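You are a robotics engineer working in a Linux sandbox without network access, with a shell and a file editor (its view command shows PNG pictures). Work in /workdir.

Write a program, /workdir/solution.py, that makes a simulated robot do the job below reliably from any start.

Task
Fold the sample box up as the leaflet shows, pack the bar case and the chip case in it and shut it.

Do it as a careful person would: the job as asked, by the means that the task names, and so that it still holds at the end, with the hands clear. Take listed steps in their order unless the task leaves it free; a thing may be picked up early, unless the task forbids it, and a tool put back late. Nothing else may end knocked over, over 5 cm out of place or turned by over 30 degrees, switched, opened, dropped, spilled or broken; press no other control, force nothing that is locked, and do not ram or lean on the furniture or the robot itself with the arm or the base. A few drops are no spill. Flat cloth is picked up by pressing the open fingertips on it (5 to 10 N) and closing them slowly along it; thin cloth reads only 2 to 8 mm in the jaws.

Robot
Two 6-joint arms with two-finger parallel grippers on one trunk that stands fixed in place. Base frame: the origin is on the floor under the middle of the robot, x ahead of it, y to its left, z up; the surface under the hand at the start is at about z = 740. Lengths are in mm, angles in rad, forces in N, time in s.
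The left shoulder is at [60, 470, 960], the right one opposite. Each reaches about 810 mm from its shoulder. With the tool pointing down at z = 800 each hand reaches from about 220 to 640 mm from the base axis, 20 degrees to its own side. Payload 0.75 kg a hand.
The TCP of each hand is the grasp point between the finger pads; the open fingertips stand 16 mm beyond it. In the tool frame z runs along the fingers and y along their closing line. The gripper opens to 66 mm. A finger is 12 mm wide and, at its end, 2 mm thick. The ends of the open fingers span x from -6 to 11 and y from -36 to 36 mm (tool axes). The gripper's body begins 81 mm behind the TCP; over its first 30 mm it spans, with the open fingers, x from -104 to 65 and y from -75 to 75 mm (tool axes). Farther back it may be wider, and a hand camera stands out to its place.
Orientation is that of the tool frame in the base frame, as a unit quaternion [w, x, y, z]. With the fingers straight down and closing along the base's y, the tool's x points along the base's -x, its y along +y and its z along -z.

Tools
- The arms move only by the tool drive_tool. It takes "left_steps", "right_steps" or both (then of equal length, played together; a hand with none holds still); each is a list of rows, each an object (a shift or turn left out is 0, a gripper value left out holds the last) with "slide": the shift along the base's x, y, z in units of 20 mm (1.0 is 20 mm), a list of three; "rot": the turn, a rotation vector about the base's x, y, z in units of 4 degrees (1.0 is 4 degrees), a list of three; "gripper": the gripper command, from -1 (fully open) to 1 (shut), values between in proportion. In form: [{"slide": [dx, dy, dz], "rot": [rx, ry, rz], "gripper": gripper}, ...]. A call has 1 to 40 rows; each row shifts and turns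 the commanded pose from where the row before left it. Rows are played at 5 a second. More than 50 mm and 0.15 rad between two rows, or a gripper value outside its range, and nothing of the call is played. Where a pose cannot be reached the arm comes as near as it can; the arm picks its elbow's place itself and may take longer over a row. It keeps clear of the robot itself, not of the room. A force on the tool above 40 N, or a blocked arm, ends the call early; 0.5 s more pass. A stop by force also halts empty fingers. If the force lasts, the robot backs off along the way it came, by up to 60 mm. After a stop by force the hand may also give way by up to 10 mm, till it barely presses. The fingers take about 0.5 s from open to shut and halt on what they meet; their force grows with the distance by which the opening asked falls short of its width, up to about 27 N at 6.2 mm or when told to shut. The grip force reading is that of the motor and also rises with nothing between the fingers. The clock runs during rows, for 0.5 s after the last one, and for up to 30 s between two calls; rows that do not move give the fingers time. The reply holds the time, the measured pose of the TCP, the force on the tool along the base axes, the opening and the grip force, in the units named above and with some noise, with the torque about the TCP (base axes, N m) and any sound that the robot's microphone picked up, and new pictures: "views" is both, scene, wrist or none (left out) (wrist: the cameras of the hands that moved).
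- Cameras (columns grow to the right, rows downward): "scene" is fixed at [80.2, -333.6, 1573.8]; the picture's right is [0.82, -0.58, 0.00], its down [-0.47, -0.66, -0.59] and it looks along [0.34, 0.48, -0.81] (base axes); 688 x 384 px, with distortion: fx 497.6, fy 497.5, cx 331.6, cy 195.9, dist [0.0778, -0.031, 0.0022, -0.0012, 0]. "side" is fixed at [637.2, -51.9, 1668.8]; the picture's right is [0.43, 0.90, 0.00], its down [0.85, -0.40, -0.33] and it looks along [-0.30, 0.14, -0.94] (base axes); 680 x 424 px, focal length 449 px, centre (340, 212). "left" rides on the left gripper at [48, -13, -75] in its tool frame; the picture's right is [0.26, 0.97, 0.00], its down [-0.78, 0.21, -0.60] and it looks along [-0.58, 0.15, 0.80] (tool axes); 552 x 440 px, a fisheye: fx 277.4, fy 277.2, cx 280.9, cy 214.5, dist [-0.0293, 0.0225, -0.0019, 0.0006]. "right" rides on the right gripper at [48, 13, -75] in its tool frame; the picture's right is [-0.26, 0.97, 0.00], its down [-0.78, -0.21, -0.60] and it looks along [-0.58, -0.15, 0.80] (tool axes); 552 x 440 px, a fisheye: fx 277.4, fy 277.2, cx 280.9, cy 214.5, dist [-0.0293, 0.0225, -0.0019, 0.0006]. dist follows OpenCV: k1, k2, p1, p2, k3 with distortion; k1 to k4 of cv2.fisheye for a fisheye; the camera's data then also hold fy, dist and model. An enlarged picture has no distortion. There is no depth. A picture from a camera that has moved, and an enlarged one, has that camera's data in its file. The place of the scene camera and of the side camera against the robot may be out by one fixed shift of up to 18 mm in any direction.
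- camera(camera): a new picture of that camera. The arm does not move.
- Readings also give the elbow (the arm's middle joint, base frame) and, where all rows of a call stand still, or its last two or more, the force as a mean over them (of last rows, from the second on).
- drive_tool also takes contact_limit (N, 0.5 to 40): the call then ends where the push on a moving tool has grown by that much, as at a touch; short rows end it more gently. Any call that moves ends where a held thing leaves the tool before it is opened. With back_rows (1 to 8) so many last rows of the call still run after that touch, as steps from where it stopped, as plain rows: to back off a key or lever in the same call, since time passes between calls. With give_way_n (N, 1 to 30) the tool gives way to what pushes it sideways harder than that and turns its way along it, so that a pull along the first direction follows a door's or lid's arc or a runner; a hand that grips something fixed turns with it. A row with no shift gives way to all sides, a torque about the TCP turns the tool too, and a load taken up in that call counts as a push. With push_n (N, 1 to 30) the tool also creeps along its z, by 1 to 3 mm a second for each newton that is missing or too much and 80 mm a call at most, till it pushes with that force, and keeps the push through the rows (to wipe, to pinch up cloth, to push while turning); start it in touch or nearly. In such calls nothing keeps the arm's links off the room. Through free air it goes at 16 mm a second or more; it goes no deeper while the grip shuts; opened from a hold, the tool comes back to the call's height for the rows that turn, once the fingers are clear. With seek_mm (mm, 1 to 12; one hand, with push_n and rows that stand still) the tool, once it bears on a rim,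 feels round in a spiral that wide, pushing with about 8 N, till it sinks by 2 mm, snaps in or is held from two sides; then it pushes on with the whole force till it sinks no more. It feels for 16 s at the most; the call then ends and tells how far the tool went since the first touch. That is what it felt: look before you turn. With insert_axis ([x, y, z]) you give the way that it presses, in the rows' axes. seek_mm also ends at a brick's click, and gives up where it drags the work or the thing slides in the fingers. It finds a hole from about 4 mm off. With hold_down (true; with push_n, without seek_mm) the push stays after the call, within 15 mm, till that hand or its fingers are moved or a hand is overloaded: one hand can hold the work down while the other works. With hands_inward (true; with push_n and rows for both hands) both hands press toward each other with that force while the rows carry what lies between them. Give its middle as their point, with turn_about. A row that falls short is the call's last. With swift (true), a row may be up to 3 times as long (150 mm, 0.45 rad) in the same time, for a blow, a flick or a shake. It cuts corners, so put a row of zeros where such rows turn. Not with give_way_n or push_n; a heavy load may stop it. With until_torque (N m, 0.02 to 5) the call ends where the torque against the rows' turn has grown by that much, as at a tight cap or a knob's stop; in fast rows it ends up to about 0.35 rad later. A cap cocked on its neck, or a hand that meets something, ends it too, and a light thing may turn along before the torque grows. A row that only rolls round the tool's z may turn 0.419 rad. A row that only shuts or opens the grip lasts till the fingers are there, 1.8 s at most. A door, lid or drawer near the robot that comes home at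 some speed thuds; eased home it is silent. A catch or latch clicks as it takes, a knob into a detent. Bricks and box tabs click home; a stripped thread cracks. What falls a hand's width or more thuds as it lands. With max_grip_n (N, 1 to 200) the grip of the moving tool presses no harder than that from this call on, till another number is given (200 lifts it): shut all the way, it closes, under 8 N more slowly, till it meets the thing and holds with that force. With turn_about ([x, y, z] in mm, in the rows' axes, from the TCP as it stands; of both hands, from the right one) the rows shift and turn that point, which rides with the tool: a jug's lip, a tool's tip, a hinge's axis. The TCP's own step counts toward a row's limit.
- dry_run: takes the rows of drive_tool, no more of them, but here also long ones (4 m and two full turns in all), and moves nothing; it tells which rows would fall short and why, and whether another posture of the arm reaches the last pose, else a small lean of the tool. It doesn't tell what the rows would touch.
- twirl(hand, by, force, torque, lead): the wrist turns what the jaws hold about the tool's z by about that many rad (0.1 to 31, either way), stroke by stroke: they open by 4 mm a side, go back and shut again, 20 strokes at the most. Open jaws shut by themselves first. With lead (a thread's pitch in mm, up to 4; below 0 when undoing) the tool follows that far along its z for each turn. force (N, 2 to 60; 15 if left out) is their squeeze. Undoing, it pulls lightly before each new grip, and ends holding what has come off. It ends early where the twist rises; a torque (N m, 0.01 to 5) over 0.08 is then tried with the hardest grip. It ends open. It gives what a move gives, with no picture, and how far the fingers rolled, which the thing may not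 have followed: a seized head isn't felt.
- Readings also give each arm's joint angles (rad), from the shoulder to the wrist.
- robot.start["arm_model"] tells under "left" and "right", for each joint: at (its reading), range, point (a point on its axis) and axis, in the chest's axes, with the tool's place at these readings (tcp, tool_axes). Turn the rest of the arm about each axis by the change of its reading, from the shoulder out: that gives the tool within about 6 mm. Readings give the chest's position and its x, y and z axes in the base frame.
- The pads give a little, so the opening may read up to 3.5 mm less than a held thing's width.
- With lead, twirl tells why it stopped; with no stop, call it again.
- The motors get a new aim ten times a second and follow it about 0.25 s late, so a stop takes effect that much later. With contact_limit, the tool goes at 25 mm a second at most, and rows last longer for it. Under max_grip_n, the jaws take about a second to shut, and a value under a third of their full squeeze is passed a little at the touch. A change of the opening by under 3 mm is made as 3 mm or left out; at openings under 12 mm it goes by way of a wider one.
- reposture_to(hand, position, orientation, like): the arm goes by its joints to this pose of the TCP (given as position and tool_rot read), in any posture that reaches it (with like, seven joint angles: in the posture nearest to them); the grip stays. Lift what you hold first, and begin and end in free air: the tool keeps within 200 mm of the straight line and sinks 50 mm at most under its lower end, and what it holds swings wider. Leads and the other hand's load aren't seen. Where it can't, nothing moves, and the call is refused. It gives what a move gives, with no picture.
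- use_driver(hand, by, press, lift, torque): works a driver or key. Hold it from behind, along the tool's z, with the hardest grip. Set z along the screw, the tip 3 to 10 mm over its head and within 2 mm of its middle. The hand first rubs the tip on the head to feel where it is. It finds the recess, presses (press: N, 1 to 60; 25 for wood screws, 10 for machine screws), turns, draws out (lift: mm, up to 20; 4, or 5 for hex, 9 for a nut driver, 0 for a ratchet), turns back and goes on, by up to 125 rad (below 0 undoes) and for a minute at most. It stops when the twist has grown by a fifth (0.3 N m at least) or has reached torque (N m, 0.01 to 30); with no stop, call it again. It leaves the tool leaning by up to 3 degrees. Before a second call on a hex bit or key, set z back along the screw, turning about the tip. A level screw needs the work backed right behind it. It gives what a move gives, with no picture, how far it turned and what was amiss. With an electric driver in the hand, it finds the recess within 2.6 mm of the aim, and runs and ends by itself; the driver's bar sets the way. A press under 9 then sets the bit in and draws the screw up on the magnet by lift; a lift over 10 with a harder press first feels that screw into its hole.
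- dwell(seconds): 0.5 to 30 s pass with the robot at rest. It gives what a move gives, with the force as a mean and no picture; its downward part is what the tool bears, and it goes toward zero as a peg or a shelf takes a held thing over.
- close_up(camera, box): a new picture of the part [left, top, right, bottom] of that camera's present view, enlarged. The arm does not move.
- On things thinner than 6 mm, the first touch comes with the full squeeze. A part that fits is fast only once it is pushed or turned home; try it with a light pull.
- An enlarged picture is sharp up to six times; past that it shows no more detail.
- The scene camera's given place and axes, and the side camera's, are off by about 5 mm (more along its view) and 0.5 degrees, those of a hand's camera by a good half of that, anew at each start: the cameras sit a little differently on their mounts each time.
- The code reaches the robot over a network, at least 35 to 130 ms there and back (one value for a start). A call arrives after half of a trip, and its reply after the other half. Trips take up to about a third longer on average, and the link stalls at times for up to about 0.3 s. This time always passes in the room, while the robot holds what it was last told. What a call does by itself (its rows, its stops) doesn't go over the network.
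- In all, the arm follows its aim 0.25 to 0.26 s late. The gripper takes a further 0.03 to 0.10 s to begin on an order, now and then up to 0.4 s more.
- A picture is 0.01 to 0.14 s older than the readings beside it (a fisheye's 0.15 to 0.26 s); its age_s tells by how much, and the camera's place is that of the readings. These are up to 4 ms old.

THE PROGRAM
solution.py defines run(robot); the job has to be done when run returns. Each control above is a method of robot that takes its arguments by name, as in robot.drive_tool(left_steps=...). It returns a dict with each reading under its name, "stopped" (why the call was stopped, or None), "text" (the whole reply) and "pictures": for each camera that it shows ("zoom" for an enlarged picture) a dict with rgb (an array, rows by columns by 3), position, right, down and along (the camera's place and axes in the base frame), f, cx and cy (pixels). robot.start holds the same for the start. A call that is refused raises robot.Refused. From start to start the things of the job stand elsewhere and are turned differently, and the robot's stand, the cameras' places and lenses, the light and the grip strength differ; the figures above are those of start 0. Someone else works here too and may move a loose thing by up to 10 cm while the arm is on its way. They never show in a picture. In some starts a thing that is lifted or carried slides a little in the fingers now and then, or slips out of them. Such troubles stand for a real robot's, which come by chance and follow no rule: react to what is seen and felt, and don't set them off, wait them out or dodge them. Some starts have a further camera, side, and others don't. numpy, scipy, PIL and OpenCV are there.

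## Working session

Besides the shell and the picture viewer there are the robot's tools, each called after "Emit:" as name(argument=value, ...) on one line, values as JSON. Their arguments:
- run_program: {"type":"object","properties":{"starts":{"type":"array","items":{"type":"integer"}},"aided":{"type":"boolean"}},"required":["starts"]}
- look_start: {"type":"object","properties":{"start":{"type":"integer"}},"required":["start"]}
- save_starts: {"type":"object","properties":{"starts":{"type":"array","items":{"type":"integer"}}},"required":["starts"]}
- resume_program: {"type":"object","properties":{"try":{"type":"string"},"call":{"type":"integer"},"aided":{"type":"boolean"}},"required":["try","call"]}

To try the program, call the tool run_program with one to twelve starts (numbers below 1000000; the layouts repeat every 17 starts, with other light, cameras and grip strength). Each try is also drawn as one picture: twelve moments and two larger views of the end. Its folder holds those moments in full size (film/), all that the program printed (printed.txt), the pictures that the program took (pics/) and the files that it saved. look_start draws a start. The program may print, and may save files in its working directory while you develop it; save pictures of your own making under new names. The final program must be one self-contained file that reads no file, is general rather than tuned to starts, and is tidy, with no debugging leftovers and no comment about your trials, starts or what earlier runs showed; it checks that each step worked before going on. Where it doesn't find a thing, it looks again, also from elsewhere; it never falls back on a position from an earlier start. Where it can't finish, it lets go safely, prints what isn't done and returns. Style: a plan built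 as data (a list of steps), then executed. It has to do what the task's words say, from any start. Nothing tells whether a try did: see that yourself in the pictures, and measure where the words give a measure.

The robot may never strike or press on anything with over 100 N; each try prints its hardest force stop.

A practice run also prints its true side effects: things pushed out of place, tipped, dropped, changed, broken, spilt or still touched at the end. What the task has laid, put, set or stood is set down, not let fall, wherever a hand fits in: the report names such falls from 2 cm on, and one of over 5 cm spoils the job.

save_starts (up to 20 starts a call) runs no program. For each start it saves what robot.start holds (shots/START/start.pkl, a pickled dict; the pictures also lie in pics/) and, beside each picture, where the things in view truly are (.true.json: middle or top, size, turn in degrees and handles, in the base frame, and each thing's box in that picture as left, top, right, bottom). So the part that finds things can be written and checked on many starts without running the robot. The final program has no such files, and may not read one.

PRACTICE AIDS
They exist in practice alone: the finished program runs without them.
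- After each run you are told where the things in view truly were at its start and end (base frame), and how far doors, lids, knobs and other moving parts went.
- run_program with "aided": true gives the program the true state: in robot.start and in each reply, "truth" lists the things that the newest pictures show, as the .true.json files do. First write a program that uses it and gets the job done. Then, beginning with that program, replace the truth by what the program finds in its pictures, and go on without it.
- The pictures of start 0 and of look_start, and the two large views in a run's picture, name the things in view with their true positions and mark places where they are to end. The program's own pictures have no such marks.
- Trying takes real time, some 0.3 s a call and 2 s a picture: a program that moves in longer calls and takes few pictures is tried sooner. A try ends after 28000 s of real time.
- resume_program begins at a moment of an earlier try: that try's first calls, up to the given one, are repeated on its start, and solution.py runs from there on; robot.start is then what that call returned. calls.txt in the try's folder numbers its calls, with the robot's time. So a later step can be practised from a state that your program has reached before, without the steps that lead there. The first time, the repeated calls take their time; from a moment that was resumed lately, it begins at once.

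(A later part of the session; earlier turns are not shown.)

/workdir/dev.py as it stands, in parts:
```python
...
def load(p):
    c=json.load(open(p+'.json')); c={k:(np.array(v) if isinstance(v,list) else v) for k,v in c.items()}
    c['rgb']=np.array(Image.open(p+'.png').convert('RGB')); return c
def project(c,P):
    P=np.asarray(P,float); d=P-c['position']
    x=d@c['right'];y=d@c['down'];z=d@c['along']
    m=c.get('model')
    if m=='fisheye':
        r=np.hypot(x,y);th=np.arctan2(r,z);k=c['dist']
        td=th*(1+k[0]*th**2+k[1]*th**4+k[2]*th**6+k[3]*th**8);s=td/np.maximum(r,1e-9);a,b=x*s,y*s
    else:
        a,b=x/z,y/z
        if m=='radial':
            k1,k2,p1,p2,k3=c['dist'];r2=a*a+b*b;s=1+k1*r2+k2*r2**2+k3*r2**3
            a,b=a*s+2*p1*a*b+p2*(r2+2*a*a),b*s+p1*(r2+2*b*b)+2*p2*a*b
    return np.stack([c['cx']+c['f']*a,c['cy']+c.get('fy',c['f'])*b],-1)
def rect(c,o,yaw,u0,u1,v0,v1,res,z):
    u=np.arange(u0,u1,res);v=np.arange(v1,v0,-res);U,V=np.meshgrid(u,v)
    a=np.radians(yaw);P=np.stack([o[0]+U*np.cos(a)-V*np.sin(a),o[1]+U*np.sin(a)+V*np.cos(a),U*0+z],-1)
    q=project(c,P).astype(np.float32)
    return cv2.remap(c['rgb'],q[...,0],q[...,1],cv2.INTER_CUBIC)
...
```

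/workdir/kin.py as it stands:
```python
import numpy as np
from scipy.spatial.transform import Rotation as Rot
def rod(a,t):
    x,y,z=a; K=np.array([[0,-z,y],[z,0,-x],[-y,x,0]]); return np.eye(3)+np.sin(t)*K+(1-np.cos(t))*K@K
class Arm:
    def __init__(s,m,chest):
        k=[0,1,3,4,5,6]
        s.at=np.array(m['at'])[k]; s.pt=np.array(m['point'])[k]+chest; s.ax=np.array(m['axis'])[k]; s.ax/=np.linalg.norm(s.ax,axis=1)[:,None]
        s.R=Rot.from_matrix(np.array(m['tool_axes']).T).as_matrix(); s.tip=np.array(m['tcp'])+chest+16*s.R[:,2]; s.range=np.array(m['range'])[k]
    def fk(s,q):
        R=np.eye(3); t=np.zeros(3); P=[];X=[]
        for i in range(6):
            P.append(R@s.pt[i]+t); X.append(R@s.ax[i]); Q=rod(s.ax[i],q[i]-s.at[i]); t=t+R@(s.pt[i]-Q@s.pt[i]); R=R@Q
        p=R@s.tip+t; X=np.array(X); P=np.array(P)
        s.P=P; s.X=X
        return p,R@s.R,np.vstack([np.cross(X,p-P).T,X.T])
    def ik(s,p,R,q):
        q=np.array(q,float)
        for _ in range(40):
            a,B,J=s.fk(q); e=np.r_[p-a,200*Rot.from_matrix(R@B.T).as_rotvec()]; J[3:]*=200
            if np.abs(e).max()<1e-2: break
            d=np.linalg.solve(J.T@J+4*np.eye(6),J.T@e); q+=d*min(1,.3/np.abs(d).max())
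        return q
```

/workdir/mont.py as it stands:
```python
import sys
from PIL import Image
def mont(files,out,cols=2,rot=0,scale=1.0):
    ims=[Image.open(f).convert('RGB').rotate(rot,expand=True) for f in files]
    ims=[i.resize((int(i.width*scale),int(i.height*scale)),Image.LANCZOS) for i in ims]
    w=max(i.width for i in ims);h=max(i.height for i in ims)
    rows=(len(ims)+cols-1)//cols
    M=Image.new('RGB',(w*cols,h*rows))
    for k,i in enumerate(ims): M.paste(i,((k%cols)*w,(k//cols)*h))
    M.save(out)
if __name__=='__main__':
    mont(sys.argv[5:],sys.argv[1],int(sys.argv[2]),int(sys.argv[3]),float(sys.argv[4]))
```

```bash
cd /workdir
ls runs/002_start0/pics runs/003_start9/pics runs/004_start9/pics | tr '\n' ' '; ls pics; ls runs/002_start0
```

```text
runs/002_start0/pics: 000_left.json 000_left.png 000_right.json 000_right.png 000_scene.json 000_scene.png 000_side.json 000_side.png 001_zoom.json 001_zoom.png 002_zoom.json 002_zoom.png 003_zoom.json 003_zoom.png 004_zoom.json 004_zoom.png 005_zoom.json 005_zoom.png 006_zoom.json 006_zoom.png 007_zoom.json 007_zoom.png 008_zoom.json 008_zoom.png 009_zoom.json 009_zoom.png 010_zoom.json 010_zoom.png 011_zoom.json 011_zoom.png 012_zoom.json 012_zoom.png 013_zoom.json 013_zoom.png 014_zoom.json 014_zoom.png  runs/003_start9/pics: 000_left.json 000_left.png 000_right.json 000_right.png 000_scene.json 000_scene.png 000_side.json 000_side.png 028_left.json 028_left.png 028_right.json 028_right.png 028_scene.json 028_scene.png 029_zoom.json 029_zoom.png 030_zoom.json 030_zoom.png  runs/004_start9/pics: 000_left.json 000_left.png 000_right.json 000_right.png 000_scene.json 000_scene.png 000_side.json 000_side.png 002_right.json 002_right.png 004_zoom.json 004_zoom.png 005_zoom.json 005_zoom.png 006_right.json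 006_right.png 007_zoom.json 007_zoom.png 008_zoom.json 008_zoom.png 009_right.json 009_right.png 011_zoom.json 011_zoom.png 012_zoom.json 012_zoom.png calls.txt
film
film.png
pics
printed.txt
solution.py
```

```bash
cd /workdir; python3 mont.py a.png 3 0 0.8 runs/004_start9/pics/0{04,05,07,08,11,12}_zoom.png; python3 -c "
from PIL import Image; print(Image.open('/workdir/a.png').size)"
```

```text
(1650, 610)
```

View /workdir/a.png

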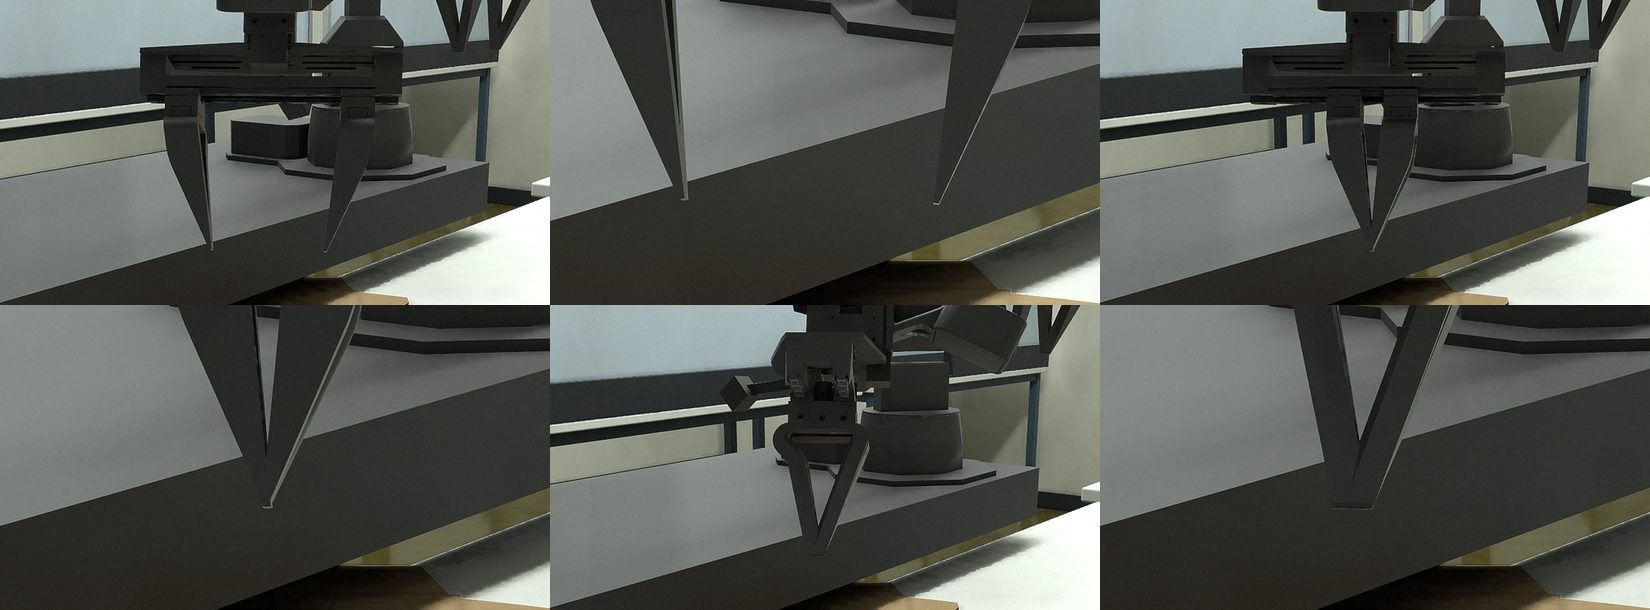

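```bash
cd /workdir; python3 mont.py a.png 4 0 0.5 runs/002_start0/pics/0{01,02,03,04,05,06,07,08,09,10,11,12}_zoom.png
```

```text
(no output)
```

View /workdir/a.png

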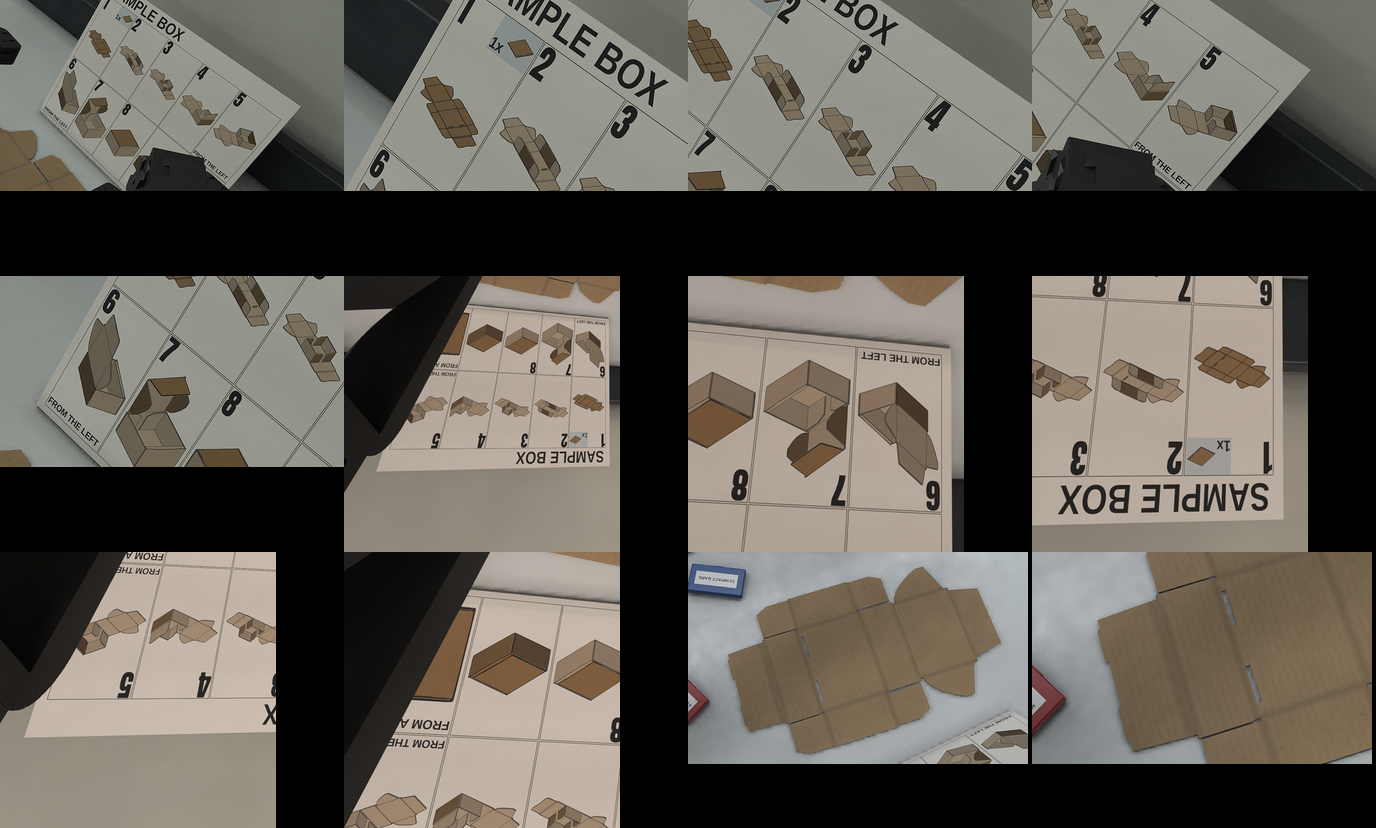

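```bash
cd /workdir; cat > t.py <<'E'
from dev import *; from vis import *
tiles=[]
for s in range(17):
    c=load(f'shots/{s}/pics/000_side'); c['position']=c['position']+np.array([0,0,-10]); res=3.
    im=rect(c,(0,0),-90,-500,500,100,760,res,740).copy()
    px=lambda x,y:(int((500-y)/res),int((760-x)/res))
    for x in(200,300,400,500,600): cv2.line(im,px(x,500),px(x,480),(255,255,0),1)
    for n,(_,_,_,P) in PANELS.items(): cv2.polylines(im,[np.array([px(350+u,v) for u,v in P])],True,(0,255,0),1)
    cv2.rectangle(im,px(240,-270),px(450,-380),(255,0,255),1)
    cv2.putText(im,str(s),(3,14),0,.5,(255,0,0),2); tiles.append(im)
tiles+=[tiles[0]*0]*3
Image.fromarray(np.vstack([np.hstack(tiles[i:i+5]) for i in range(0,20,5)])).save('a.png')
E
python3 t.py
```

```text
(no output)
```

View /workdir/a.png

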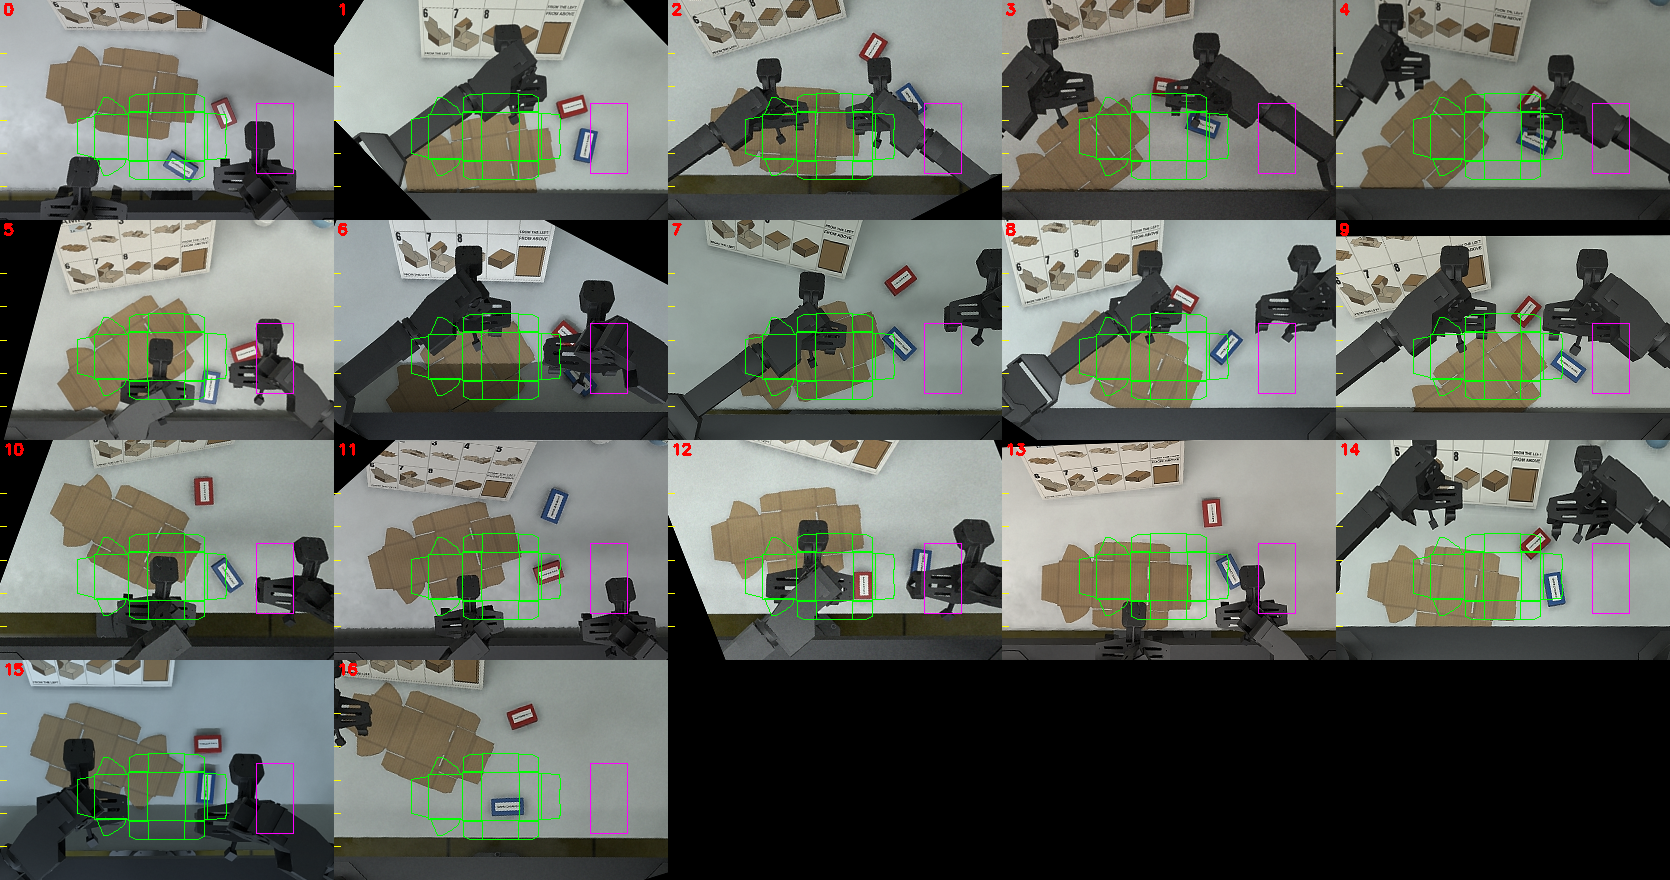

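```bash
cd /workdir
python3 -c "
import pickle,numpy as np
m=pickle.load(open('/workdir/runs/013_start13/arm.pkl','rb'))
for h in m: print(h,np.round(m[h]['range'],2).tolist())
"
cat > lib.py <<'E'
import numpy as np, cv2, pickle, glob
from scipy.spatial.transform import Rotation as Rot
from dev import project
from kin import Arm
np.set_printoptions(precision=1,suppress=True,linewidth=200)
HANDS=('left','right')
def qmat(q): return Rot.from_quat([q[1],q[2],q[3],q[0]]).as_matrix()
def rv(v): return Rot.from_rotvec(v).as_matrix()
def vec(R): return Rot.from_matrix(R).as_rotvec()
def unit(v):
    v=np.asarray(v,float); return v/np.linalg.norm(v)
def frame(z,y):
    z=unit(z); y=np.asarray(y,float); y=unit(y-z*(y@z)); return np.column_stack([np.cross(y,z),y,z])
DOWN=frame([0,0,-1],[0,1,0])
def Rz(d): return rv([0,0,np.radians(d)])
def Rx(d): return rv([np.radians(d),0,0])
def Ry(d): return rv([0,np.radians(d),0])
A=lambda *a: np.array(a,float)
sin=lambda d:np.sin(np.radians(d)); cos=lambda d:np.cos(np.radians(d))
BAND=A(2.6,18.8,8,2.6,3.4,3.3)/1000
KP=A(150,300,230,70,50,15)
# hand hull (dev only): boxes in the tool frame from the tips
def hull(w):
    B=[((-33,33),(-77,77),(-132,-88)),((36,66),(-28,28),(-112,-84)),((-110,-55),(-23,23),(-152,-103)),((-60,0),(-20,20),(-160,-135)),((-32,32),(-35,35),(-240,-130))]
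    for s in(1,-1):
        for a,b in((15,30),(30,50),(50,88)):
            l=min((a+b)/2,60); B.append(((-2-.345*l,8+.21*l),sorted((s*(w/2+.09*l),s*(w/2+2+.4*min(l,50)))),(-b,-a)))
    return np.array(B,float)
def pts(B): return np.concatenate([np.stack(np.meshgrid(*[np.linspace(a,b,int((b-a)/14)+2) for a,b in x]),-1).reshape(-1,3) for x in B])
def gap(B,P):
    d=np.maximum(B[None,:,:,0]-P[:,None],P[:,None]-B[None,:,:,1]); return (np.linalg.norm(np.maximum(d,0),axis=2)+np.minimum(d.max(2),0)).min()
SLAB=np.array([[(-300,178),(-700,700),(745,830)]],float)
class Hand:
    def __init__(s,b,h):
        s.h=h; s.b=b; s.arm=Arm(b.model[h],A(0,0,960)); s.off=np.zeros(6); s.cmd=s.read(); s.aim=s.pose(); s.sign=np.zeros(6); s.dp=np.zeros(3); s.dr=np.zeros(3); s.w=66
    def pose(s): return s.arm.fk(s.q())[:2]
    def read(s):
        r=s.b.last; R=qmat(r[s.h+'_tool_rot']); return np.array(r[s.h+'_position'],float)+16*R[:,2],R
    def q(s): return s.arm.ik(*s.read(),np.array(s.b.last[s.h+'_joint angles'])[[0,1,3,4,5,6]])+s.off
    def command(s,q,sign,F):
        a=s.arm; p,R,J=a.fk(q); c=p-110*R[:,2]
        g=-np.cross(a.X,c-a.P)[:,2]/1000
        sag=(A(0,-80,-10,50,160,0)*g+A(0,35,-10,0,3,0))/1000
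        p,R,_=a.fk(q-s.off+sag+BAND*sign+J[:3].T@F/1000/KP)
        return p+s.dp,rv(s.dr)@R
class Bot:
    """poses are of the fingertips' middle (TCP+16 z)"""
    def __init__(s,robot):
        s.r=robot; s.last=robot.start; s.cams=dict(robot.start.get('pictures',{})); s.n=0; s.states={}; s.mem={}; s.T={}; s.fake=hasattr(robot,'fake')
        s.model=robot.start.get('arm_model') or pickle.load(open('/workdir/runs/013_start13/arm.pkl','rb'))
        s.H={h:Hand(s,h) for h in HANDS}
        if s.last['time_s']>0:
            for f in sorted(glob.glob('/workdir/runs/*/state.pkl'))[::-1]:
                S=pickle.load(open(f,'rb')).get(s.key())
                if S:
                    S=pickle.loads(S); s.mem=S['mem']; s.n=S['n']; s.T=S['T']
                    for h in HANDS: s.H[h].__dict__.update(S[h])
                    print('resumed from',f,s.n); break
            else: print('NO STATE')
    def key(s): return (*s.last['left_position'],*s.last['right_position'],*s.last['left_joint angles'])
    def mark(s,t):
        s.call('dwell',seconds=.5)
        s.states[s.key()]=pickle.dumps(dict(mem=s.mem,n=s.n,T=s.T,**{h:{k:v for k,v in H.__dict__.items() if k not in('b','arm')} for h,H in s.H.items()}))
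        if not s.fake: pickle.dump(s.states,open('state.pkl','wb'))
        print('=== MARK',t,'call',s.n)
    def pose(s,h): return s.H[h].pose()
    def force(s,h): return np.array(s.last[h+'_wrist_force'])
    def call(s,name,**k):
        r=getattr(s.r,name)(**k); s.n+=1; s.cams.update(r.get('pictures',{}))
        if 'left_position' in r: s.last=r
        if r.get('pictures'): s.T={t['name'].replace('sample box ',''):t for t in r.get('truth',[])}|({} if name!='close_up' else s.T)
        for l in r['text'].split('\n'):
            if any(x in l for x in('short','sound','heard','click','micro')): print('   !',l[:150])
        return r
    def wait(s,t): return s.call('dwell',seconds=t)
    def clear(s,D):
        o={h:[(*s.H[h].aim,None)]*len(next(iter(D.values()))) for h in HANDS}|D; B={h:hull(s.H[h].w) for h in HANDS}; P={h:pts(B[h]) for h in HANDS}; hh=sl=tb=999
        for i in [*range(0,len(o['left']),3),-1]:
            X={h:o[h][i][0]+P[h]@o[h][i][1].T for h in HANDS}
            hh=min(hh,gap(B['left'],(X['right']-o['left'][i][0])@o['left'][i][1]))
            for h in D: sl=min(sl,gap(SLAB,X[h])); tb=min(tb,X[h][:len(pts(B[h][:5])),2].min()-740)
        if hh<12 or sl<8 or tb<10: print(f'CLEAR [{s.n+1}] hands {hh:.0f} slab {sl:.0f} table {tb:.0f}')
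    def path(s,left=None,right=None,v=120,w=32,pause=0,learn=1.,F=None,**k):
        """each: list of (p,R[,opening]); None entries keep; F: force to exert {hand:vec}"""
        W={h:x for h,x in(('left',left),('right',right)) if x}
        n=max(map(len,W.values())); cur={h:s.H[h].aim for h in W}; D={h:[] for h in W}
        for i in range(n):
            T={};m=1
            for h in W:
                t=W[h][min(i,len(W[h])-1)]; p=cur[h][0] if t[0] is None else np.asarray(t[0],float); R=cur[h][1] if t[1] is None else t[1]
                T[h]=(p,vec(R@cur[h][1].T),t[2] if len(t)>2 else None)
                m=max(m,np.linalg.norm(p-cur[h][0])/(v*.2),np.degrees(np.linalg.norm(T[h][1]))/(min(w,32)*.2))
            m=int(np.ceil(m-1e-6))
            for h,(p,r,g) in T.items():
                p0,R0=cur[h]
                if g is not None: s.H[h].w=g
                for j in range(1,m+1): cur[h]=(p0+(p-p0)*j/m,rv(r*j/m)@R0); D[h].append((*cur[h],g))
        s.clear(D); rows={h:[] for h in W}; after={h:[] for h in W}
        for h in W:
            H=s.H[h]; q=H.q(); c=H.cmd; f=np.asarray((F or {}).get(h,np.zeros(3)),float); dmax=0; q5=9; lim=9
            for p,R,g in D[h]:
                q1=H.arm.ik(p,R,q); d=q1-q; q=q1; H.sign=np.where(np.abs(d)>4e-4,np.sign(d),H.sign)
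                sg=H.sign
                if f.any():
                    t=H.arm.fk(q)[2][:3].T@f/1000/KP; sg=np.where(np.abs(d)>3e-3,sg,.7*np.clip(t/BAND*2,-1,1))
                c1=H.command(q,sg,f); dmax=max(dmax,np.linalg.norm(p-216*R[:,2]-H.arm.pt[1])); q5=min(q5,abs(q[4])); lim=min(lim,(q-H.arm.range[:,0]).min(),(H.arm.range[:,1]-q).min())
                dp=c1[0]-16*c1[1][:,2]-c[0]+16*c[1][:,2]; dr=vec(c1[1]@c[1].T); k_=min(1,48/max(np.linalg.norm(dp),1e-9),.145/max(np.linalg.norm(dr),1e-9))
                if k_<1: dp*=k_; dr*=k_; R1=rv(dr)@c[1]; c1=(c[0]-16*c[1][:,2]+dp+16*R1[:,2],R1)
                row={'slide':(dp/20).tolist(),'rot':(np.degrees(dr)/4).tolist()}
                if g is not None: row['gripper']=float(np.clip(1-g/33,-1,1))
                c=c1; rows[h].append(row); after[h].append(c)
            if dmax>590 or q5<.35 or lim<.2: print(f'REACH [{s.n+1}]',h,round(dmax),'q5',round(q5,2),'lim',round(lim,2),q)
            rows[h]+=[{'slide':[0,0,0]}]*pause; after[h]+=[c]*pause
        N=len(next(iter(rows.values())))
        for a in range(0,N,40):
            kk=dict(k)
            if a+40<N: kk.pop('views',None)
            if s.fake: s.r.aim={h:(s.H[h],D[h][min(a+39,len(D[h])-1)]) for h in W}
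            r=s.call('drive_tool',**{h+'_steps':rows[h][a:a+40] for h in W},**kk)
            if r['stopped']:
                print('STOP',r['stopped'][:110])
                for H in s.H.values(): H.cmd=H.read(); H.aim=H.pose()
                return False
            for h in W: s.H[h].cmd=after[h][min(a+39,N-1)]
        for h in W:
            H=s.H[h]; H.aim=cur[h]; p,R=H.pose()
            if learn and h not in (F or {}): H.dp+=learn*np.clip(H.aim[0]-p,-8,8); H.dr+=learn*.5*vec(H.aim[1]@R.T)
        return True
    def go(s,h,p=None,R=None,g=None,F=None,**k): return s.path(**{h:[(p,R,g)]},F=None if F is None else {h:F},**k)
    def via(s,h,W,F=None,**k): return s.path(**{h:W},F=None if F is None else {h:F},**k)
    def settle(s,h,tol=1.,n=3):
        for i in range(n):
            if np.linalg.norm(s.pose(h)[0]-s.H[h].aim[0])<tol: break
            s.go(h,learn=.6)
    def by(s,h,d,**k): return s.go(h,s.H[h].aim[0]+np.asarray(d,float),**k)
    def show(s,t,hs=HANDS):
        if not s.fake: print(f'[{s.n}]',t,*[f"{h[0]}: e{s.pose(h)[0]-s.H[h].aim[0]} F{s.force(h).round().astype(int)} w{s.last[h+'_width']}/{s.last[h+'_grip_force']}" for h in ([hs] if hs in HANDS else hs)])
    def angles(s,t=''):
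        if s.fake: return
        T=s.T; b=T.get('sample box',{})
        print('    ',t,b.get('centre'),b.get('yaw'),b.get('tilt'),' '.join(f"{''.join(w[0] for w in k.split()) if k!='lid' else k}={v['now']:.0f}" for k,v in sorted(T.items()) if 'now' in v and abs(v['now'])>1.5))
    def zoom(s,cam,P,w=50):
        c=s.cams[cam]; q=project(c,P); H,W=c['rgb'].shape[:2]; a=w*W/H
        x=np.clip(q[0],a,W-a); y=np.clip(q[1],w,H-w)
        return s.call('close_up',camera=cam,box=[int(x-a),int(y-w),int(x+a),int(y+w)])['pictures']['zoom']
    def cam(s,cam): return s.call('camera',camera=cam)['pictures'].get(cam)
    def start13(s):
        if s.H['left'].off.any(): return
        s.H['left'].off=A(25.5,7.4,-11.1,-43,-17.6,-18.9)/1000; s.H['right'].off=A(-6.2,1.6,-2.5,-9.2,18.4,-47.3)/1000
        for H in s.H.values(): H.aim=H.pose()
class Fake:
    """perfect follower for offline reach and clearance checks"""
    fake=True
    def __init__(s,start=13):
        s.start=pickle.load(open(f'/workdir/shots/{start}/start.pkl','rb')); s.start['pictures']={}; s.now=dict(s.start,text='',stopped=None)
    def drive_tool(s,**k):
        s.now=dict(s.now)
        for h,(H,(p,R,g)) in s.aim.items():
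            q=H.arm.ik(p,R,H.q())-H.off; p,R,_=H.arm.fk(q); x=Rot.from_matrix(R).as_quat()
            s.now.update({h+'_position':list(p-16*R[:,2]),h+'_tool_rot':[x[3],*x[:3]],h+'_joint angles':list(np.insert(q,2,0)),h+'_width':H.w})
        return s.now
    def dwell(s,**k): return s.now
    camera=dwell
E
cat > job.py <<'E'
from lib import *
WORK=A(355,0,740)
SHIFT=A(2.4,-1.9,0)
class Job:
    def __init__(s,robot):
        s.b=b=Bot(robot); b.start13(); s.back,s.front='left','right'
        s.o,s.Q=b.mem.get('box',(WORK,np.eye(3)))
    def look(s,t='',cam='side'):
        b=s.b
        if b.fake: return
        if cam: b.cam(cam)
        T=b.T; b.angles(t)
        if 'sample box' not in T: print('NOT SEEN'); return
        c=A(*T['sample box']['centre']); yaw=T['sample box']['yaw']
        P=[(A(0,0),c[:2])]+[(A(*f),A(*T[n]['pivot'][:2])) for n,f in(('back wall',(0,56.5)),('front wall',(0,-56.5)),('left side',(-71.5,0)),('right side',(71.5,0))) if n in T]
        ax=[np.degrees(np.arctan2(T[n]['axis'][1],T[n]['axis'][0]))+d for n,d in(('back wall',0),('front wall',180),('left side',-90),('right side',90)) if n in T]
        yaw+=np.mean([0]+[(a-yaw+180)%360-180 for a in ax]); Q=Rz(yaw)
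        c=np.mean([p-Q[:2,:2]@f for f,p in P],0)
        s.o,s.Q=A(*c,740)+SHIFT+np.cross([0,0,-.0048],A(*c,0)-A(324,120,0)),Rz(yaw-.275); b.mem['box']=s.o,s.Q
    def at(s,P,R,w=66,side=None):
        """pose with the tips' middle, or the tip that lies toward `side`, on box point P"""
        p=np.asarray(P,float)-3*R[:,0]
        if side is not None: p=p-w/2*R[:,1]*np.sign(R[:,1]@np.asarray(side,float))
        return s.o+s.Q@p,s.Q@R,w
    def up(s,h,z=860):
        b=s.b; p=b.H[h].aim[0]; b.go(h,A(p[0],p[1],max(z,p[2])),learn=0)
    def away(s,h):
        s.up(h); sg=1 if h=='left' else -1; s.b.go(h,A(330,sg*300,900),Rz(-sg*60)@DOWN,v=200)
    def reach(s,h,p,R,w,dz=60):
        b=s.b; b.go(h,p+A(0,0,dz),R,w,v=180); b.go(h,p,pause=1); b.settle(h,.8)
    def hold(s,h,u,v,lean=28,force=18):
        sg=1 if h=='left' else -1; R=Rx(-sg*lean)@Rz(sg*90)@DOWN; b=s.b
        s.reach(h,*s.at((u,v,7),R)); b.go(h,*s.at((u,v,3),R),F=[0,0,-force],pause=1); b.show('hold',h)
    def park(s,name,P):
        b=s.b; t=b.T[name]; c=A(*t['centre'][:2],744)+SHIFT; yaw=(t['yaw']+60)%180-60; h='right'
        R=Rz(yaw)@DOWN; s.reach(h,c+A(0,0,22),R,66); b.go(h,c,learn=0); b.go(h,g=0,pause=4,learn=0,max_grip_n=15); b.show('grip',h)
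        b.by(h,(0,0,25),learn=0); b.go(h,A(*P,769),Rz(90)@DOWN,pause=1); b.go(h,A(*P,744),v=40,learn=0); b.go(h,g=66,pause=3,learn=0,max_grip_n=200); s.up(h)
    def drag(s,goal=WORK):
        b=s.b; h=s.back; R=Rx(-10)@Rz(-90)@DOWN
        s.reach(h,*s.at((0,40,7),R)); F=[0,0,-14]; b.go(h,*s.at((0,40,3),R),F=F,pause=1)
        s.o,s.Q=goal,np.eye(3); b.go(h,*s.at((0,40,3),R),F=F,v=50,pause=1); s.up(h); s.away(h); s.look('dragged')
    def pinch_roll(s,h,edge,out,R0,angle=35):
        """lift the free edge at box point `edge` whose panel runs along `out`"""
        b=s.b; out=A(*out,0); P=A(*edge,3)-64.5*out; ax=np.cross(out,[0,0,1]); F=[0,0,-18]
        f=lambda a,w,dz=0:s.at(P+A(0,0,dz),rv(ax*np.radians(a))@R0,w,-out)
        s.reach(h,*f(-2.4,66,5)); b.go(h,*f(-2.4,66),F=F,pause=1,v=30); b.show('press',h)
        b.go(h,*f(-2.4,64)[:2],60.5,F=F,pause=3); b.show('pinch',h)
        b.via(h,[f(a,63.5)[:2] for a in np.linspace(5,angle,5)],F=F,pause=8); b.show('rolled',h); s.look(cam=h)
        b.go(h,*f(angle,66,2),pause=2,learn=0)
        return f
    def side(s,sg):
        b=s.b; h=s.back; v=25; out=A(sg,0,0); R0=Rx(-15)@Rz(-90)@DOWN
        f=s.pinch_roll(h,(sg*129.5,v),(sg,0),R0)
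        b.go(h,*f(10,66,8),learn=0); s.look('released',h)
        R=lambda lean:Ry(sg*lean)@R0
        tip=lambda u,z,lean:s.at((sg*u,v,z),R(lean),66,out)
        b.go(h,*tip(134,3,-1 if 0 else 6),learn=0)
        arc=lambda t,r:(71.5+r*cos(t)+1.5*sin(t),1.5+r*sin(t)-1.5*cos(t))
        W=[tip(124,5,8),tip(116,18,8),tip(*arc(45,46),8)]+[tip(*arc(t,46),l) for t,l in((60,6),(80,3),(100,0),(120,0),(139,0))]
        b.via(h,W,v=60,learn=0); b.show('over',h); s.look(cam=h); b.wait(6)
        b.via(h,W[-2:2:-1],v=80,learn=0); s.up(h); s.look('side done',h)
E
cat > solution.py <<'E'
import sys; sys.path.insert(0,'/workdir')
from job import *
def run(robot):
    j=Job(robot); b=j.b
    if not b.fake:
        j.away('left'); j.away('right'); j.look()
        j.park('bar case',(320,-340)); j.away('right')
        j.drag(); b.mark('placed')
    j.hold('right',0,-95); j.look()
    j.side(1); b.mark('side1'); j.side(-1); b.mark('side2')
if __name__=='__main__': run(Fake())
E
python3 solution.py
```

```text
left [[-3.05, 3.05], [-1.82, 1.22], [0.0, 0.0], [0.03, 3.11], [-3.05, 3.05], [-1.83, 2.2], [-3.05, 3.05]]
right [[-3.05, 3.05], [-1.82, 1.22], [0.0, 0.0], [0.03, 3.11], [-3.05, 3.05], [-1.83, 2.2], [-3.05, 3.05]]
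REACH [11] left 573 q5 0.87 lim 0.16 [ 0.8  1.1  0.9  0.3  1.1 -0.9]
REACH [12] left 571 q5 0.79 lim 0.18 [ 0.9  0.7  1.4  0.2  0.8 -0.8]
=== MARK side1 call 16
CLEAR [18] hands 62 slab -1 table 70
CLEAR [19] hands 61 slab -2 table 65
CLEAR [20] hands 60 slab -1 table 65
CLEAR [21] hands 23 slab 5 table 40
CLEAR [24] hands 51 slab -9 table 68
CLEAR [25] hands 46 slab -3 table 70
=== MARK side2 call 29
```

```bash
cd /workdir; sed -i 's/^WORK=.*/WORK=A(368,0,740)/; s/R0=Rx(-15)@Rz(-90)@DOWN/R0=Rx(-20 if sg>0 else -15)@Rz(-90)@DOWN/' job.py; sed -i 's/lim<.2:/lim<.1:/' lib.py; python3 solution.py
```

```text
REACH [8] left 548 q5 0.27 lim 0.26 [ 0.9  0.8  1.6 -1.   0.3  0.1]
REACH [9] left 470 q5 0.28 lim 0.46 [ 0.9  0.8  1.6 -1.   0.3  0.1]
REACH [10] left 526 q5 0.31 lim 0.35 [ 0.8  0.9  1.2  0.2  0.7 -0.9]
=== MARK side1 call 16
CLEAR [24] hands 51 slab 3 table 68
=== MARK side2 call 29
```

Emit:
run_program(starts=[13], aided=true)

```text
start 13: the program ran to its end; ended at 73 s after 38 calls; force stops 0; side effects: none; picture: runs/022_start13/film.png
truly, at the start (base frame, mm): sample box middle [324.0, 120.0, 741.0], turned -2.0 degrees; bar case middle [367.0, -175.0, 748.0], turned -153.0 degrees; sample box inside top [324.0, 122.0, 743.0], turned -2.0 degrees; chip case middle [540.0, -120.0, 748.0], turned -175.0 degrees; sample box inner wall middle [320.0, -30.0, 741.0], turned to -0.0 degrees (shut 90.0, open 0.0); sample box wall top middle [321.0, 2.0, 741.0], turned to -0.0 degrees (shut 90.0, open 0.0); sample box front wall middle [322.0, 35.0, 741.0], turned to -0.0 degrees (shut 90.0, open 0.0); sample box left side middle [224.0, 123.0, 741.0], turned to -0.0 degrees (shut 90.0, open 0.0); sample box left front ear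 middle [221.0, 41.0, 741.0], turned to -0.0 degrees (shut 90.0, open 0.0); sample box right front ear middle [422.0, 35.0, 741.0], turned to -0.0 degrees (shut 90.0, open 0.0); sample box left back ear middle [226.0, 206.0, 741.0], turned to 0.0 degrees (shut 90.0, open 0.0); sample box back wall middle [327.0, 206.0, 741.0], turned to -0.0 degrees (shut 90.0, open 0.0); sample box right side middle [425.0, 117.0, 741.0], turned to -0.0 degrees (shut 90.0, open 0.0); sample box right back ear middle [427.0, 200.0, 741.0], turned to 0.0 degrees (shut 90.0, open 0.0); sample box left lid wing middle [243.0, 292.0, 741.0], turned to 0.0 degrees (shut 90.0, open 0.0); sample box lid middle [330.0, 286.0, 741.0], turned to -0.0 degrees (shut 90.0, open 0.0)
truly, at the end (base frame, mm): sample box middle [329.0, 118.0, 742.0], turned -1.0 degrees; bar case middle [367.0, -175.0, 748.0], turned -153.0 degrees; sample box inside top [329.0, 120.0, 743.0], turned -1.0 degrees; chip case middle [540.0, -120.0, 748.0], turned -175.0 degrees; sample box inner wall middle [327.0, -32.0, 742.0], turned to -0.0 degrees (shut 90.0, open 0.0); sample box wall top middle [327.0, 0.0, 742.0], turned to 0.8 degrees (shut 90.0, open 0.0); sample box front wall middle [328.0, 33.0, 742.0], turned to 0.0 degrees (shut 90.0, open 0.0); sample box left front ear middle [227.0, 37.0, 742.0], turned to -0.0 degrees (shut 90.0, open 0.0); sample box right front ear middle [428.0, 35.0, 742.0], turned to 0.1 degrees (shut 90.0, open 0.0); sample box left side middle [228.0, 120.0, 742.0], turned to 0.0 degrees (shut 90.0, open 0.0); sample box right side middle [429.0, 117.0, 742.0], turned to 0.0 degrees (shut 90.0, open 0.0); sample box back wall middle [330.0, 204.0, 742.0], turned to -0.0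 degrees (shut 90.0, open 0.0); sample box left back ear middle [229.0, 202.0, 742.0], turned to -0.0 degrees (shut 90.0, open 0.0); sample box right back ear middle [430.0, 200.0, 742.0], turned to -0.0 degrees (shut 90.0, open 0.0); sample box lid middle [331.0, 285.0, 742.0], turned to -0.0 degrees (shut 90.0, open 0.0); sample box left lid wing middle [244.0, 288.0, 742.0], turned to 0.0 degrees (shut 90.0, open 0.0)
truly, parts that move: sample box inner wall turns from 90 (shut) to 0 (open) degrees: -0 at the start, -0 to -0 on the way, -0 at the end; sample box wall top turns from 90 (shut) to 0 (open) degrees: -0 at the start, -0 to 0.8 on the way, 0.8 at the end; sample box front wall turns from 90 (shut) to 0 (open) degrees: -0 at the start, -0 to 0.1 on the way, 0 at the end; sample box left side turns from 90 (shut) to 0 (open) degrees: -0 at the start, -0 to 0.1 on the way, 0 at the end; sample box left front ear turns from 90 (shut) to 0 (open) degrees: -0 at the start, -0.2 to 0.1 on the way, -0 at the end; sample box right front ear turns from 90 (shut) to 0 (open) degrees: -0 at the start, -0 to 0.1 on the way, 0.1 at the end; sample box left back ear turns from 90 (shut) to 0 (open) degrees: 0 at the start, 0 to 0 on the way, -0 at the end; sample box back wall turns from 90 (shut) to 0 (open) degrees: -0 at the start, -0.1 to -0 on the way, -0 at the end
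REACH [14] left 548 q5 0.27 lim 0.26 [ 0.9  0.8  1.6 -1.   0.3  0.1]
REACH [15] left 470 q5 0.28 lim 0.46 [ 0.9  0.8  1.6 -1.   0.3  0.1]
REACH [16] left 526 q5 0.31 lim 0.35 [ 0.8  0.9  1.2  0.2  0.7 -0.9]
=== MARK side1 call 22
CLEAR [33] hands 51 slab 3 table 68
=== MARK side2 call 38
```

```bash
cd /workdir; sed -i "s/s.fake=hasattr(robot,'fake')/s.fake=isinstance(robot,Fake)/" lib.py; sed -i 's/Rx(-20 if sg>0 else -15)/Rx(-15)/; s/R0,angle=35/R0,angle=32/' job.py; python3 solution.py
```

```text
=== MARK side1 call 16
CLEAR [24] hands 51 slab 3 table 68
=== MARK side2 call 29
```

Emit:
run_program(starts=[13], aided=true)

```text
start 13: the program ran to its end; ended at 114 s after 72 calls; force stops 1, the hardest at 40 N; side effects: sample box front is still touched; picture: runs/023_start13/film.png
truly, at the start (base frame, mm): sample box middle [324.0, 120.0, 741.0], turned -2.0 degrees; bar case middle [367.0, -175.0, 748.0], turned -153.0 degrees; sample box inside top [324.0, 122.0, 743.0], turned -2.0 degrees; chip case middle [540.0, -120.0, 748.0], turned -175.0 degrees; sample box inner wall middle [320.0, -30.0, 741.0], turned to -0.0 degrees (shut 90.0, open 0.0); sample box wall top middle [321.0, 2.0, 741.0], turned to -0.0 degrees (shut 90.0, open 0.0); sample box front wall middle [322.0, 35.0, 741.0], turned to -0.0 degrees (shut 90.0, open 0.0); sample box left side middle [224.0, 123.0, 741.0], turned to -0.0 degrees (shut 90.0, open 0.0); sample box left front ear middle [221.0, 41.0, 741.0], turned to -0.0 degrees (shut 90.0, open 0.0); sample box right front ear middle [422.0, 35.0, 741.0], turned to -0.0 degrees (shut 90.0, open 0.0); sample box left back ear middle [226.0, 206.0, 741.0], turned to 0.0 degrees (shut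 90.0, open 0.0); sample box back wall middle [327.0, 206.0, 741.0], turned to -0.0 degrees (shut 90.0, open 0.0); sample box right side middle [425.0, 117.0, 741.0], turned to -0.0 degrees (shut 90.0, open 0.0); sample box right back ear middle [427.0, 200.0, 741.0], turned to 0.0 degrees (shut 90.0, open 0.0); sample box left lid wing middle [243.0, 292.0, 741.0], turned to 0.0 degrees (shut 90.0, open 0.0); sample box lid middle [330.0, 286.0, 741.0], turned to -0.0 degrees (shut 90.0, open 0.0)
truly, at the end (base frame, mm): sample box middle [344.0, 68.0, 741.0], turned -3.0 degrees; bar case middle [370.0, -178.0, 748.0], turned -153.0 degrees; sample box inside top [344.0, 70.0, 743.0], turned -3.0 degrees; chip case middle [540.0, -120.0, 748.0], turned -175.0 degrees; sample box wall top middle [338.0, -50.0, 741.0], turned to 0.8 degrees (shut 90.0, open 0.0); sample box front wall middle [339.0, -17.0, 741.0], turned to -0.1 degrees (shut 90.0, open 0.0); sample box inner wall middle [336.0, -82.0, 742.0], turned to 0.0 degrees (shut 90.0, open 0.0); sample box right front ear middle [423.0, -18.0, 768.0], turned to -7.6 degrees (shut 90.0, open 0.0); sample box left front ear middle [239.0, -9.0, 742.0], turned to 0.1 degrees (shut 90.0, open 0.0); sample box right side middle [423.0, 64.0, 769.0], turned to 73.6 degrees (shut 90.0, open 0.0); sample box left side middle [243.0, 73.0, 742.0], turned to 0.1 degrees (shut 90.0, open 0.0); sample box left back ear middle [248.0, 156.0, 742.0], turned to 0.3 degrees (shut 90.0, open 0.0); sample box back wall middle [348.0, 154.0, 742.0], turned to 0.1 degrees (shut 90.0, open 0.0); sample box right back ear middle [427.0, 147.0, 769.0], turned to 0.5 degrees (shut 90.0, open 0.0); sample box left lid wing middle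 [266.0, 241.0, 742.0], turned to 0.0 degrees (shut 90.0, open 0.0); sample box lid middle [352.0, 234.0, 742.0], turned to -0.1 degrees (shut 90.0, open 0.0)
truly, parts that move: sample box inner wall turns from 90 (shut) to 0 (open) degrees: -0 at the start, -0 to -0 on the way, 0 at the end; sample box wall top turns from 90 (shut) to 0 (open) degrees: -0 at the start, -0.1 to 0.8 on the way, 0.8 at the end; sample box front wall turns from 90 (shut) to 0 (open) degrees: -0 at the start, -0.1 to 0.3 on the way, -0.1 at the end; sample box left side turns from 90 (shut) to 0 (open) degrees: -0 at the start, -0.1 to 0.3 on the way, 0.1 at the end; sample box left front ear turns from 90 (shut) to 0 (open) degrees: -0 at the start, -0 to 0.2 on the way, 0.1 at the end; sample box right front ear turns from 90 (shut) to 0 (open) degrees: -0 at the start, -19.2 to 0.2 on the way, -7.6 at the end; sample box left back ear turns from 90 (shut) to 0 (open) degrees: 0 at the start, 0 to 0.4 on the way, 0.3 at the end; sample box back wall turns from 90 (shut) to 0 (open) degrees: -0 at the start, -0 to 0.2 on the way, 0.1 at the end
      [324.0, 120.0, 741.0] -2.0 0 
[11] grip r: e[ 0.5 -0.   0.6] F[-4 -3  3] w49.5/12.5
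STOP stopped in row 1 (right hand): the held thing left the tool; the commanded pose is now the measured one
STOP stopped in row 9 (left hand): the force on the tool passed its limit at 40 N (the readings are from after the 
     dragged [346.0, 70.0, 741.0] -3.0 0 
=== MARK placed call 30
[33] hold r: e[-0.1 -0.   2.4] F[ 9 11 16] w66.0/0.2
      [346.0, 70.0, 741.0] -3.0 0 
[38] press l: e[-1.2  3.7  1.4] F[ 6 -4 14] w66.0/0.1
[39] pinch l: e[0.1 3.5 1.4] F[-3  5 18] w63.1/7.7
REACH [40] left 507 q5 0.23 lim 0.41 [ 0.9  0.6  1.8 -1.   0.2  0.1]
[40] rolled l: e[-3.2  3.4  1.2] F[ 3 -5 10] w59.8/0.0
      [345.0, 69.0, 741.0] -3.0 0 rs=11
REACH [42] left 424 q5 0.24 lim 0.58 [ 0.9  0.6  1.8 -1.   0.2  0.1]
REACH [43] left 481 q5 0.28 lim 0.5 [ 0.7  0.7  1.5  0.2  0.6 -1. ]
     released [345.0, 69.0, 741.0] -3.0 0 rs=11
[46] over l: e[8.8 0.2 5.9] F[10 -6  0] w66.0/0.4
      [344.0, 69.0, 741.0] -3.0 0 rfe=-19 rs=126
     side done [344.0, 69.0, 741.0] -3.0 0 rfe=-8 rs=74
=== MARK side1 call 52
CLEAR [54] hands 62 slab -6 table 70
   ! left hand out of reach, approached as far as the arm can: row 3 (row 3: the arm would meet the robot's body; short by 10.0 mm and 0.0 rad)
CLEAR [55] hands 62 slab -6 table 70
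CLEAR [56] hands 62 slab -6 table 70
CLEAR [57] hands 62 slab -6 table 70
CLEAR [58] hands 61 slab -7 table 65
   ! left hand out of reach, approached as far as the arm can: row 1 (row 1: the arm would meet the robot's body; short by 24.0 mm and 0.052 rad)
[58] press l: e[ 4.8 -0.3  4.7] F[ 1 -2 15] w66.0/0.0
CLEAR [59] hands 60 slab -6 table 65
[59] pinch l: e[ 3.4 -0.2  4.5] F[ 2  0 14] w61.6/2.4
CLEAR [60] hands 22 slab -0 table 45
[60] rolled l: e[11.5 -8.8 -0.2] F[-10   9  11] w59.6/0.0
      [344.0, 69.0, 741.0] -3.0 0 rfe=-8 rs=74
     released [344.0, 68.0, 741.0] -3.0 0 rfe=-8 rs=74
CLEAR [65] hands 50 slab -13 table 68
REACH [65] left 383 q5 0.33 lim 0.73 [ 1.1  0.5  2.1  0.1  0.3 -0.7]
CLEAR [66] hands 44 slab -8 table 70
REACH [66] left 434 q5 0.32 lim 0.66 [ 0.9  0.6  1.7  0.3  0.7 -1. ]
[66] over l: e[ 12.3 -14.1  12.1] F[-6  7  1] w65.8/0.2
      [344.0, 68.0, 741.0] -3.0 0 rfe=-8 rs=74
     side done [344.0, 68.0, 741.0] -3.0 0 rfe=-8 rs=74
=== MARK side2 call 72
```

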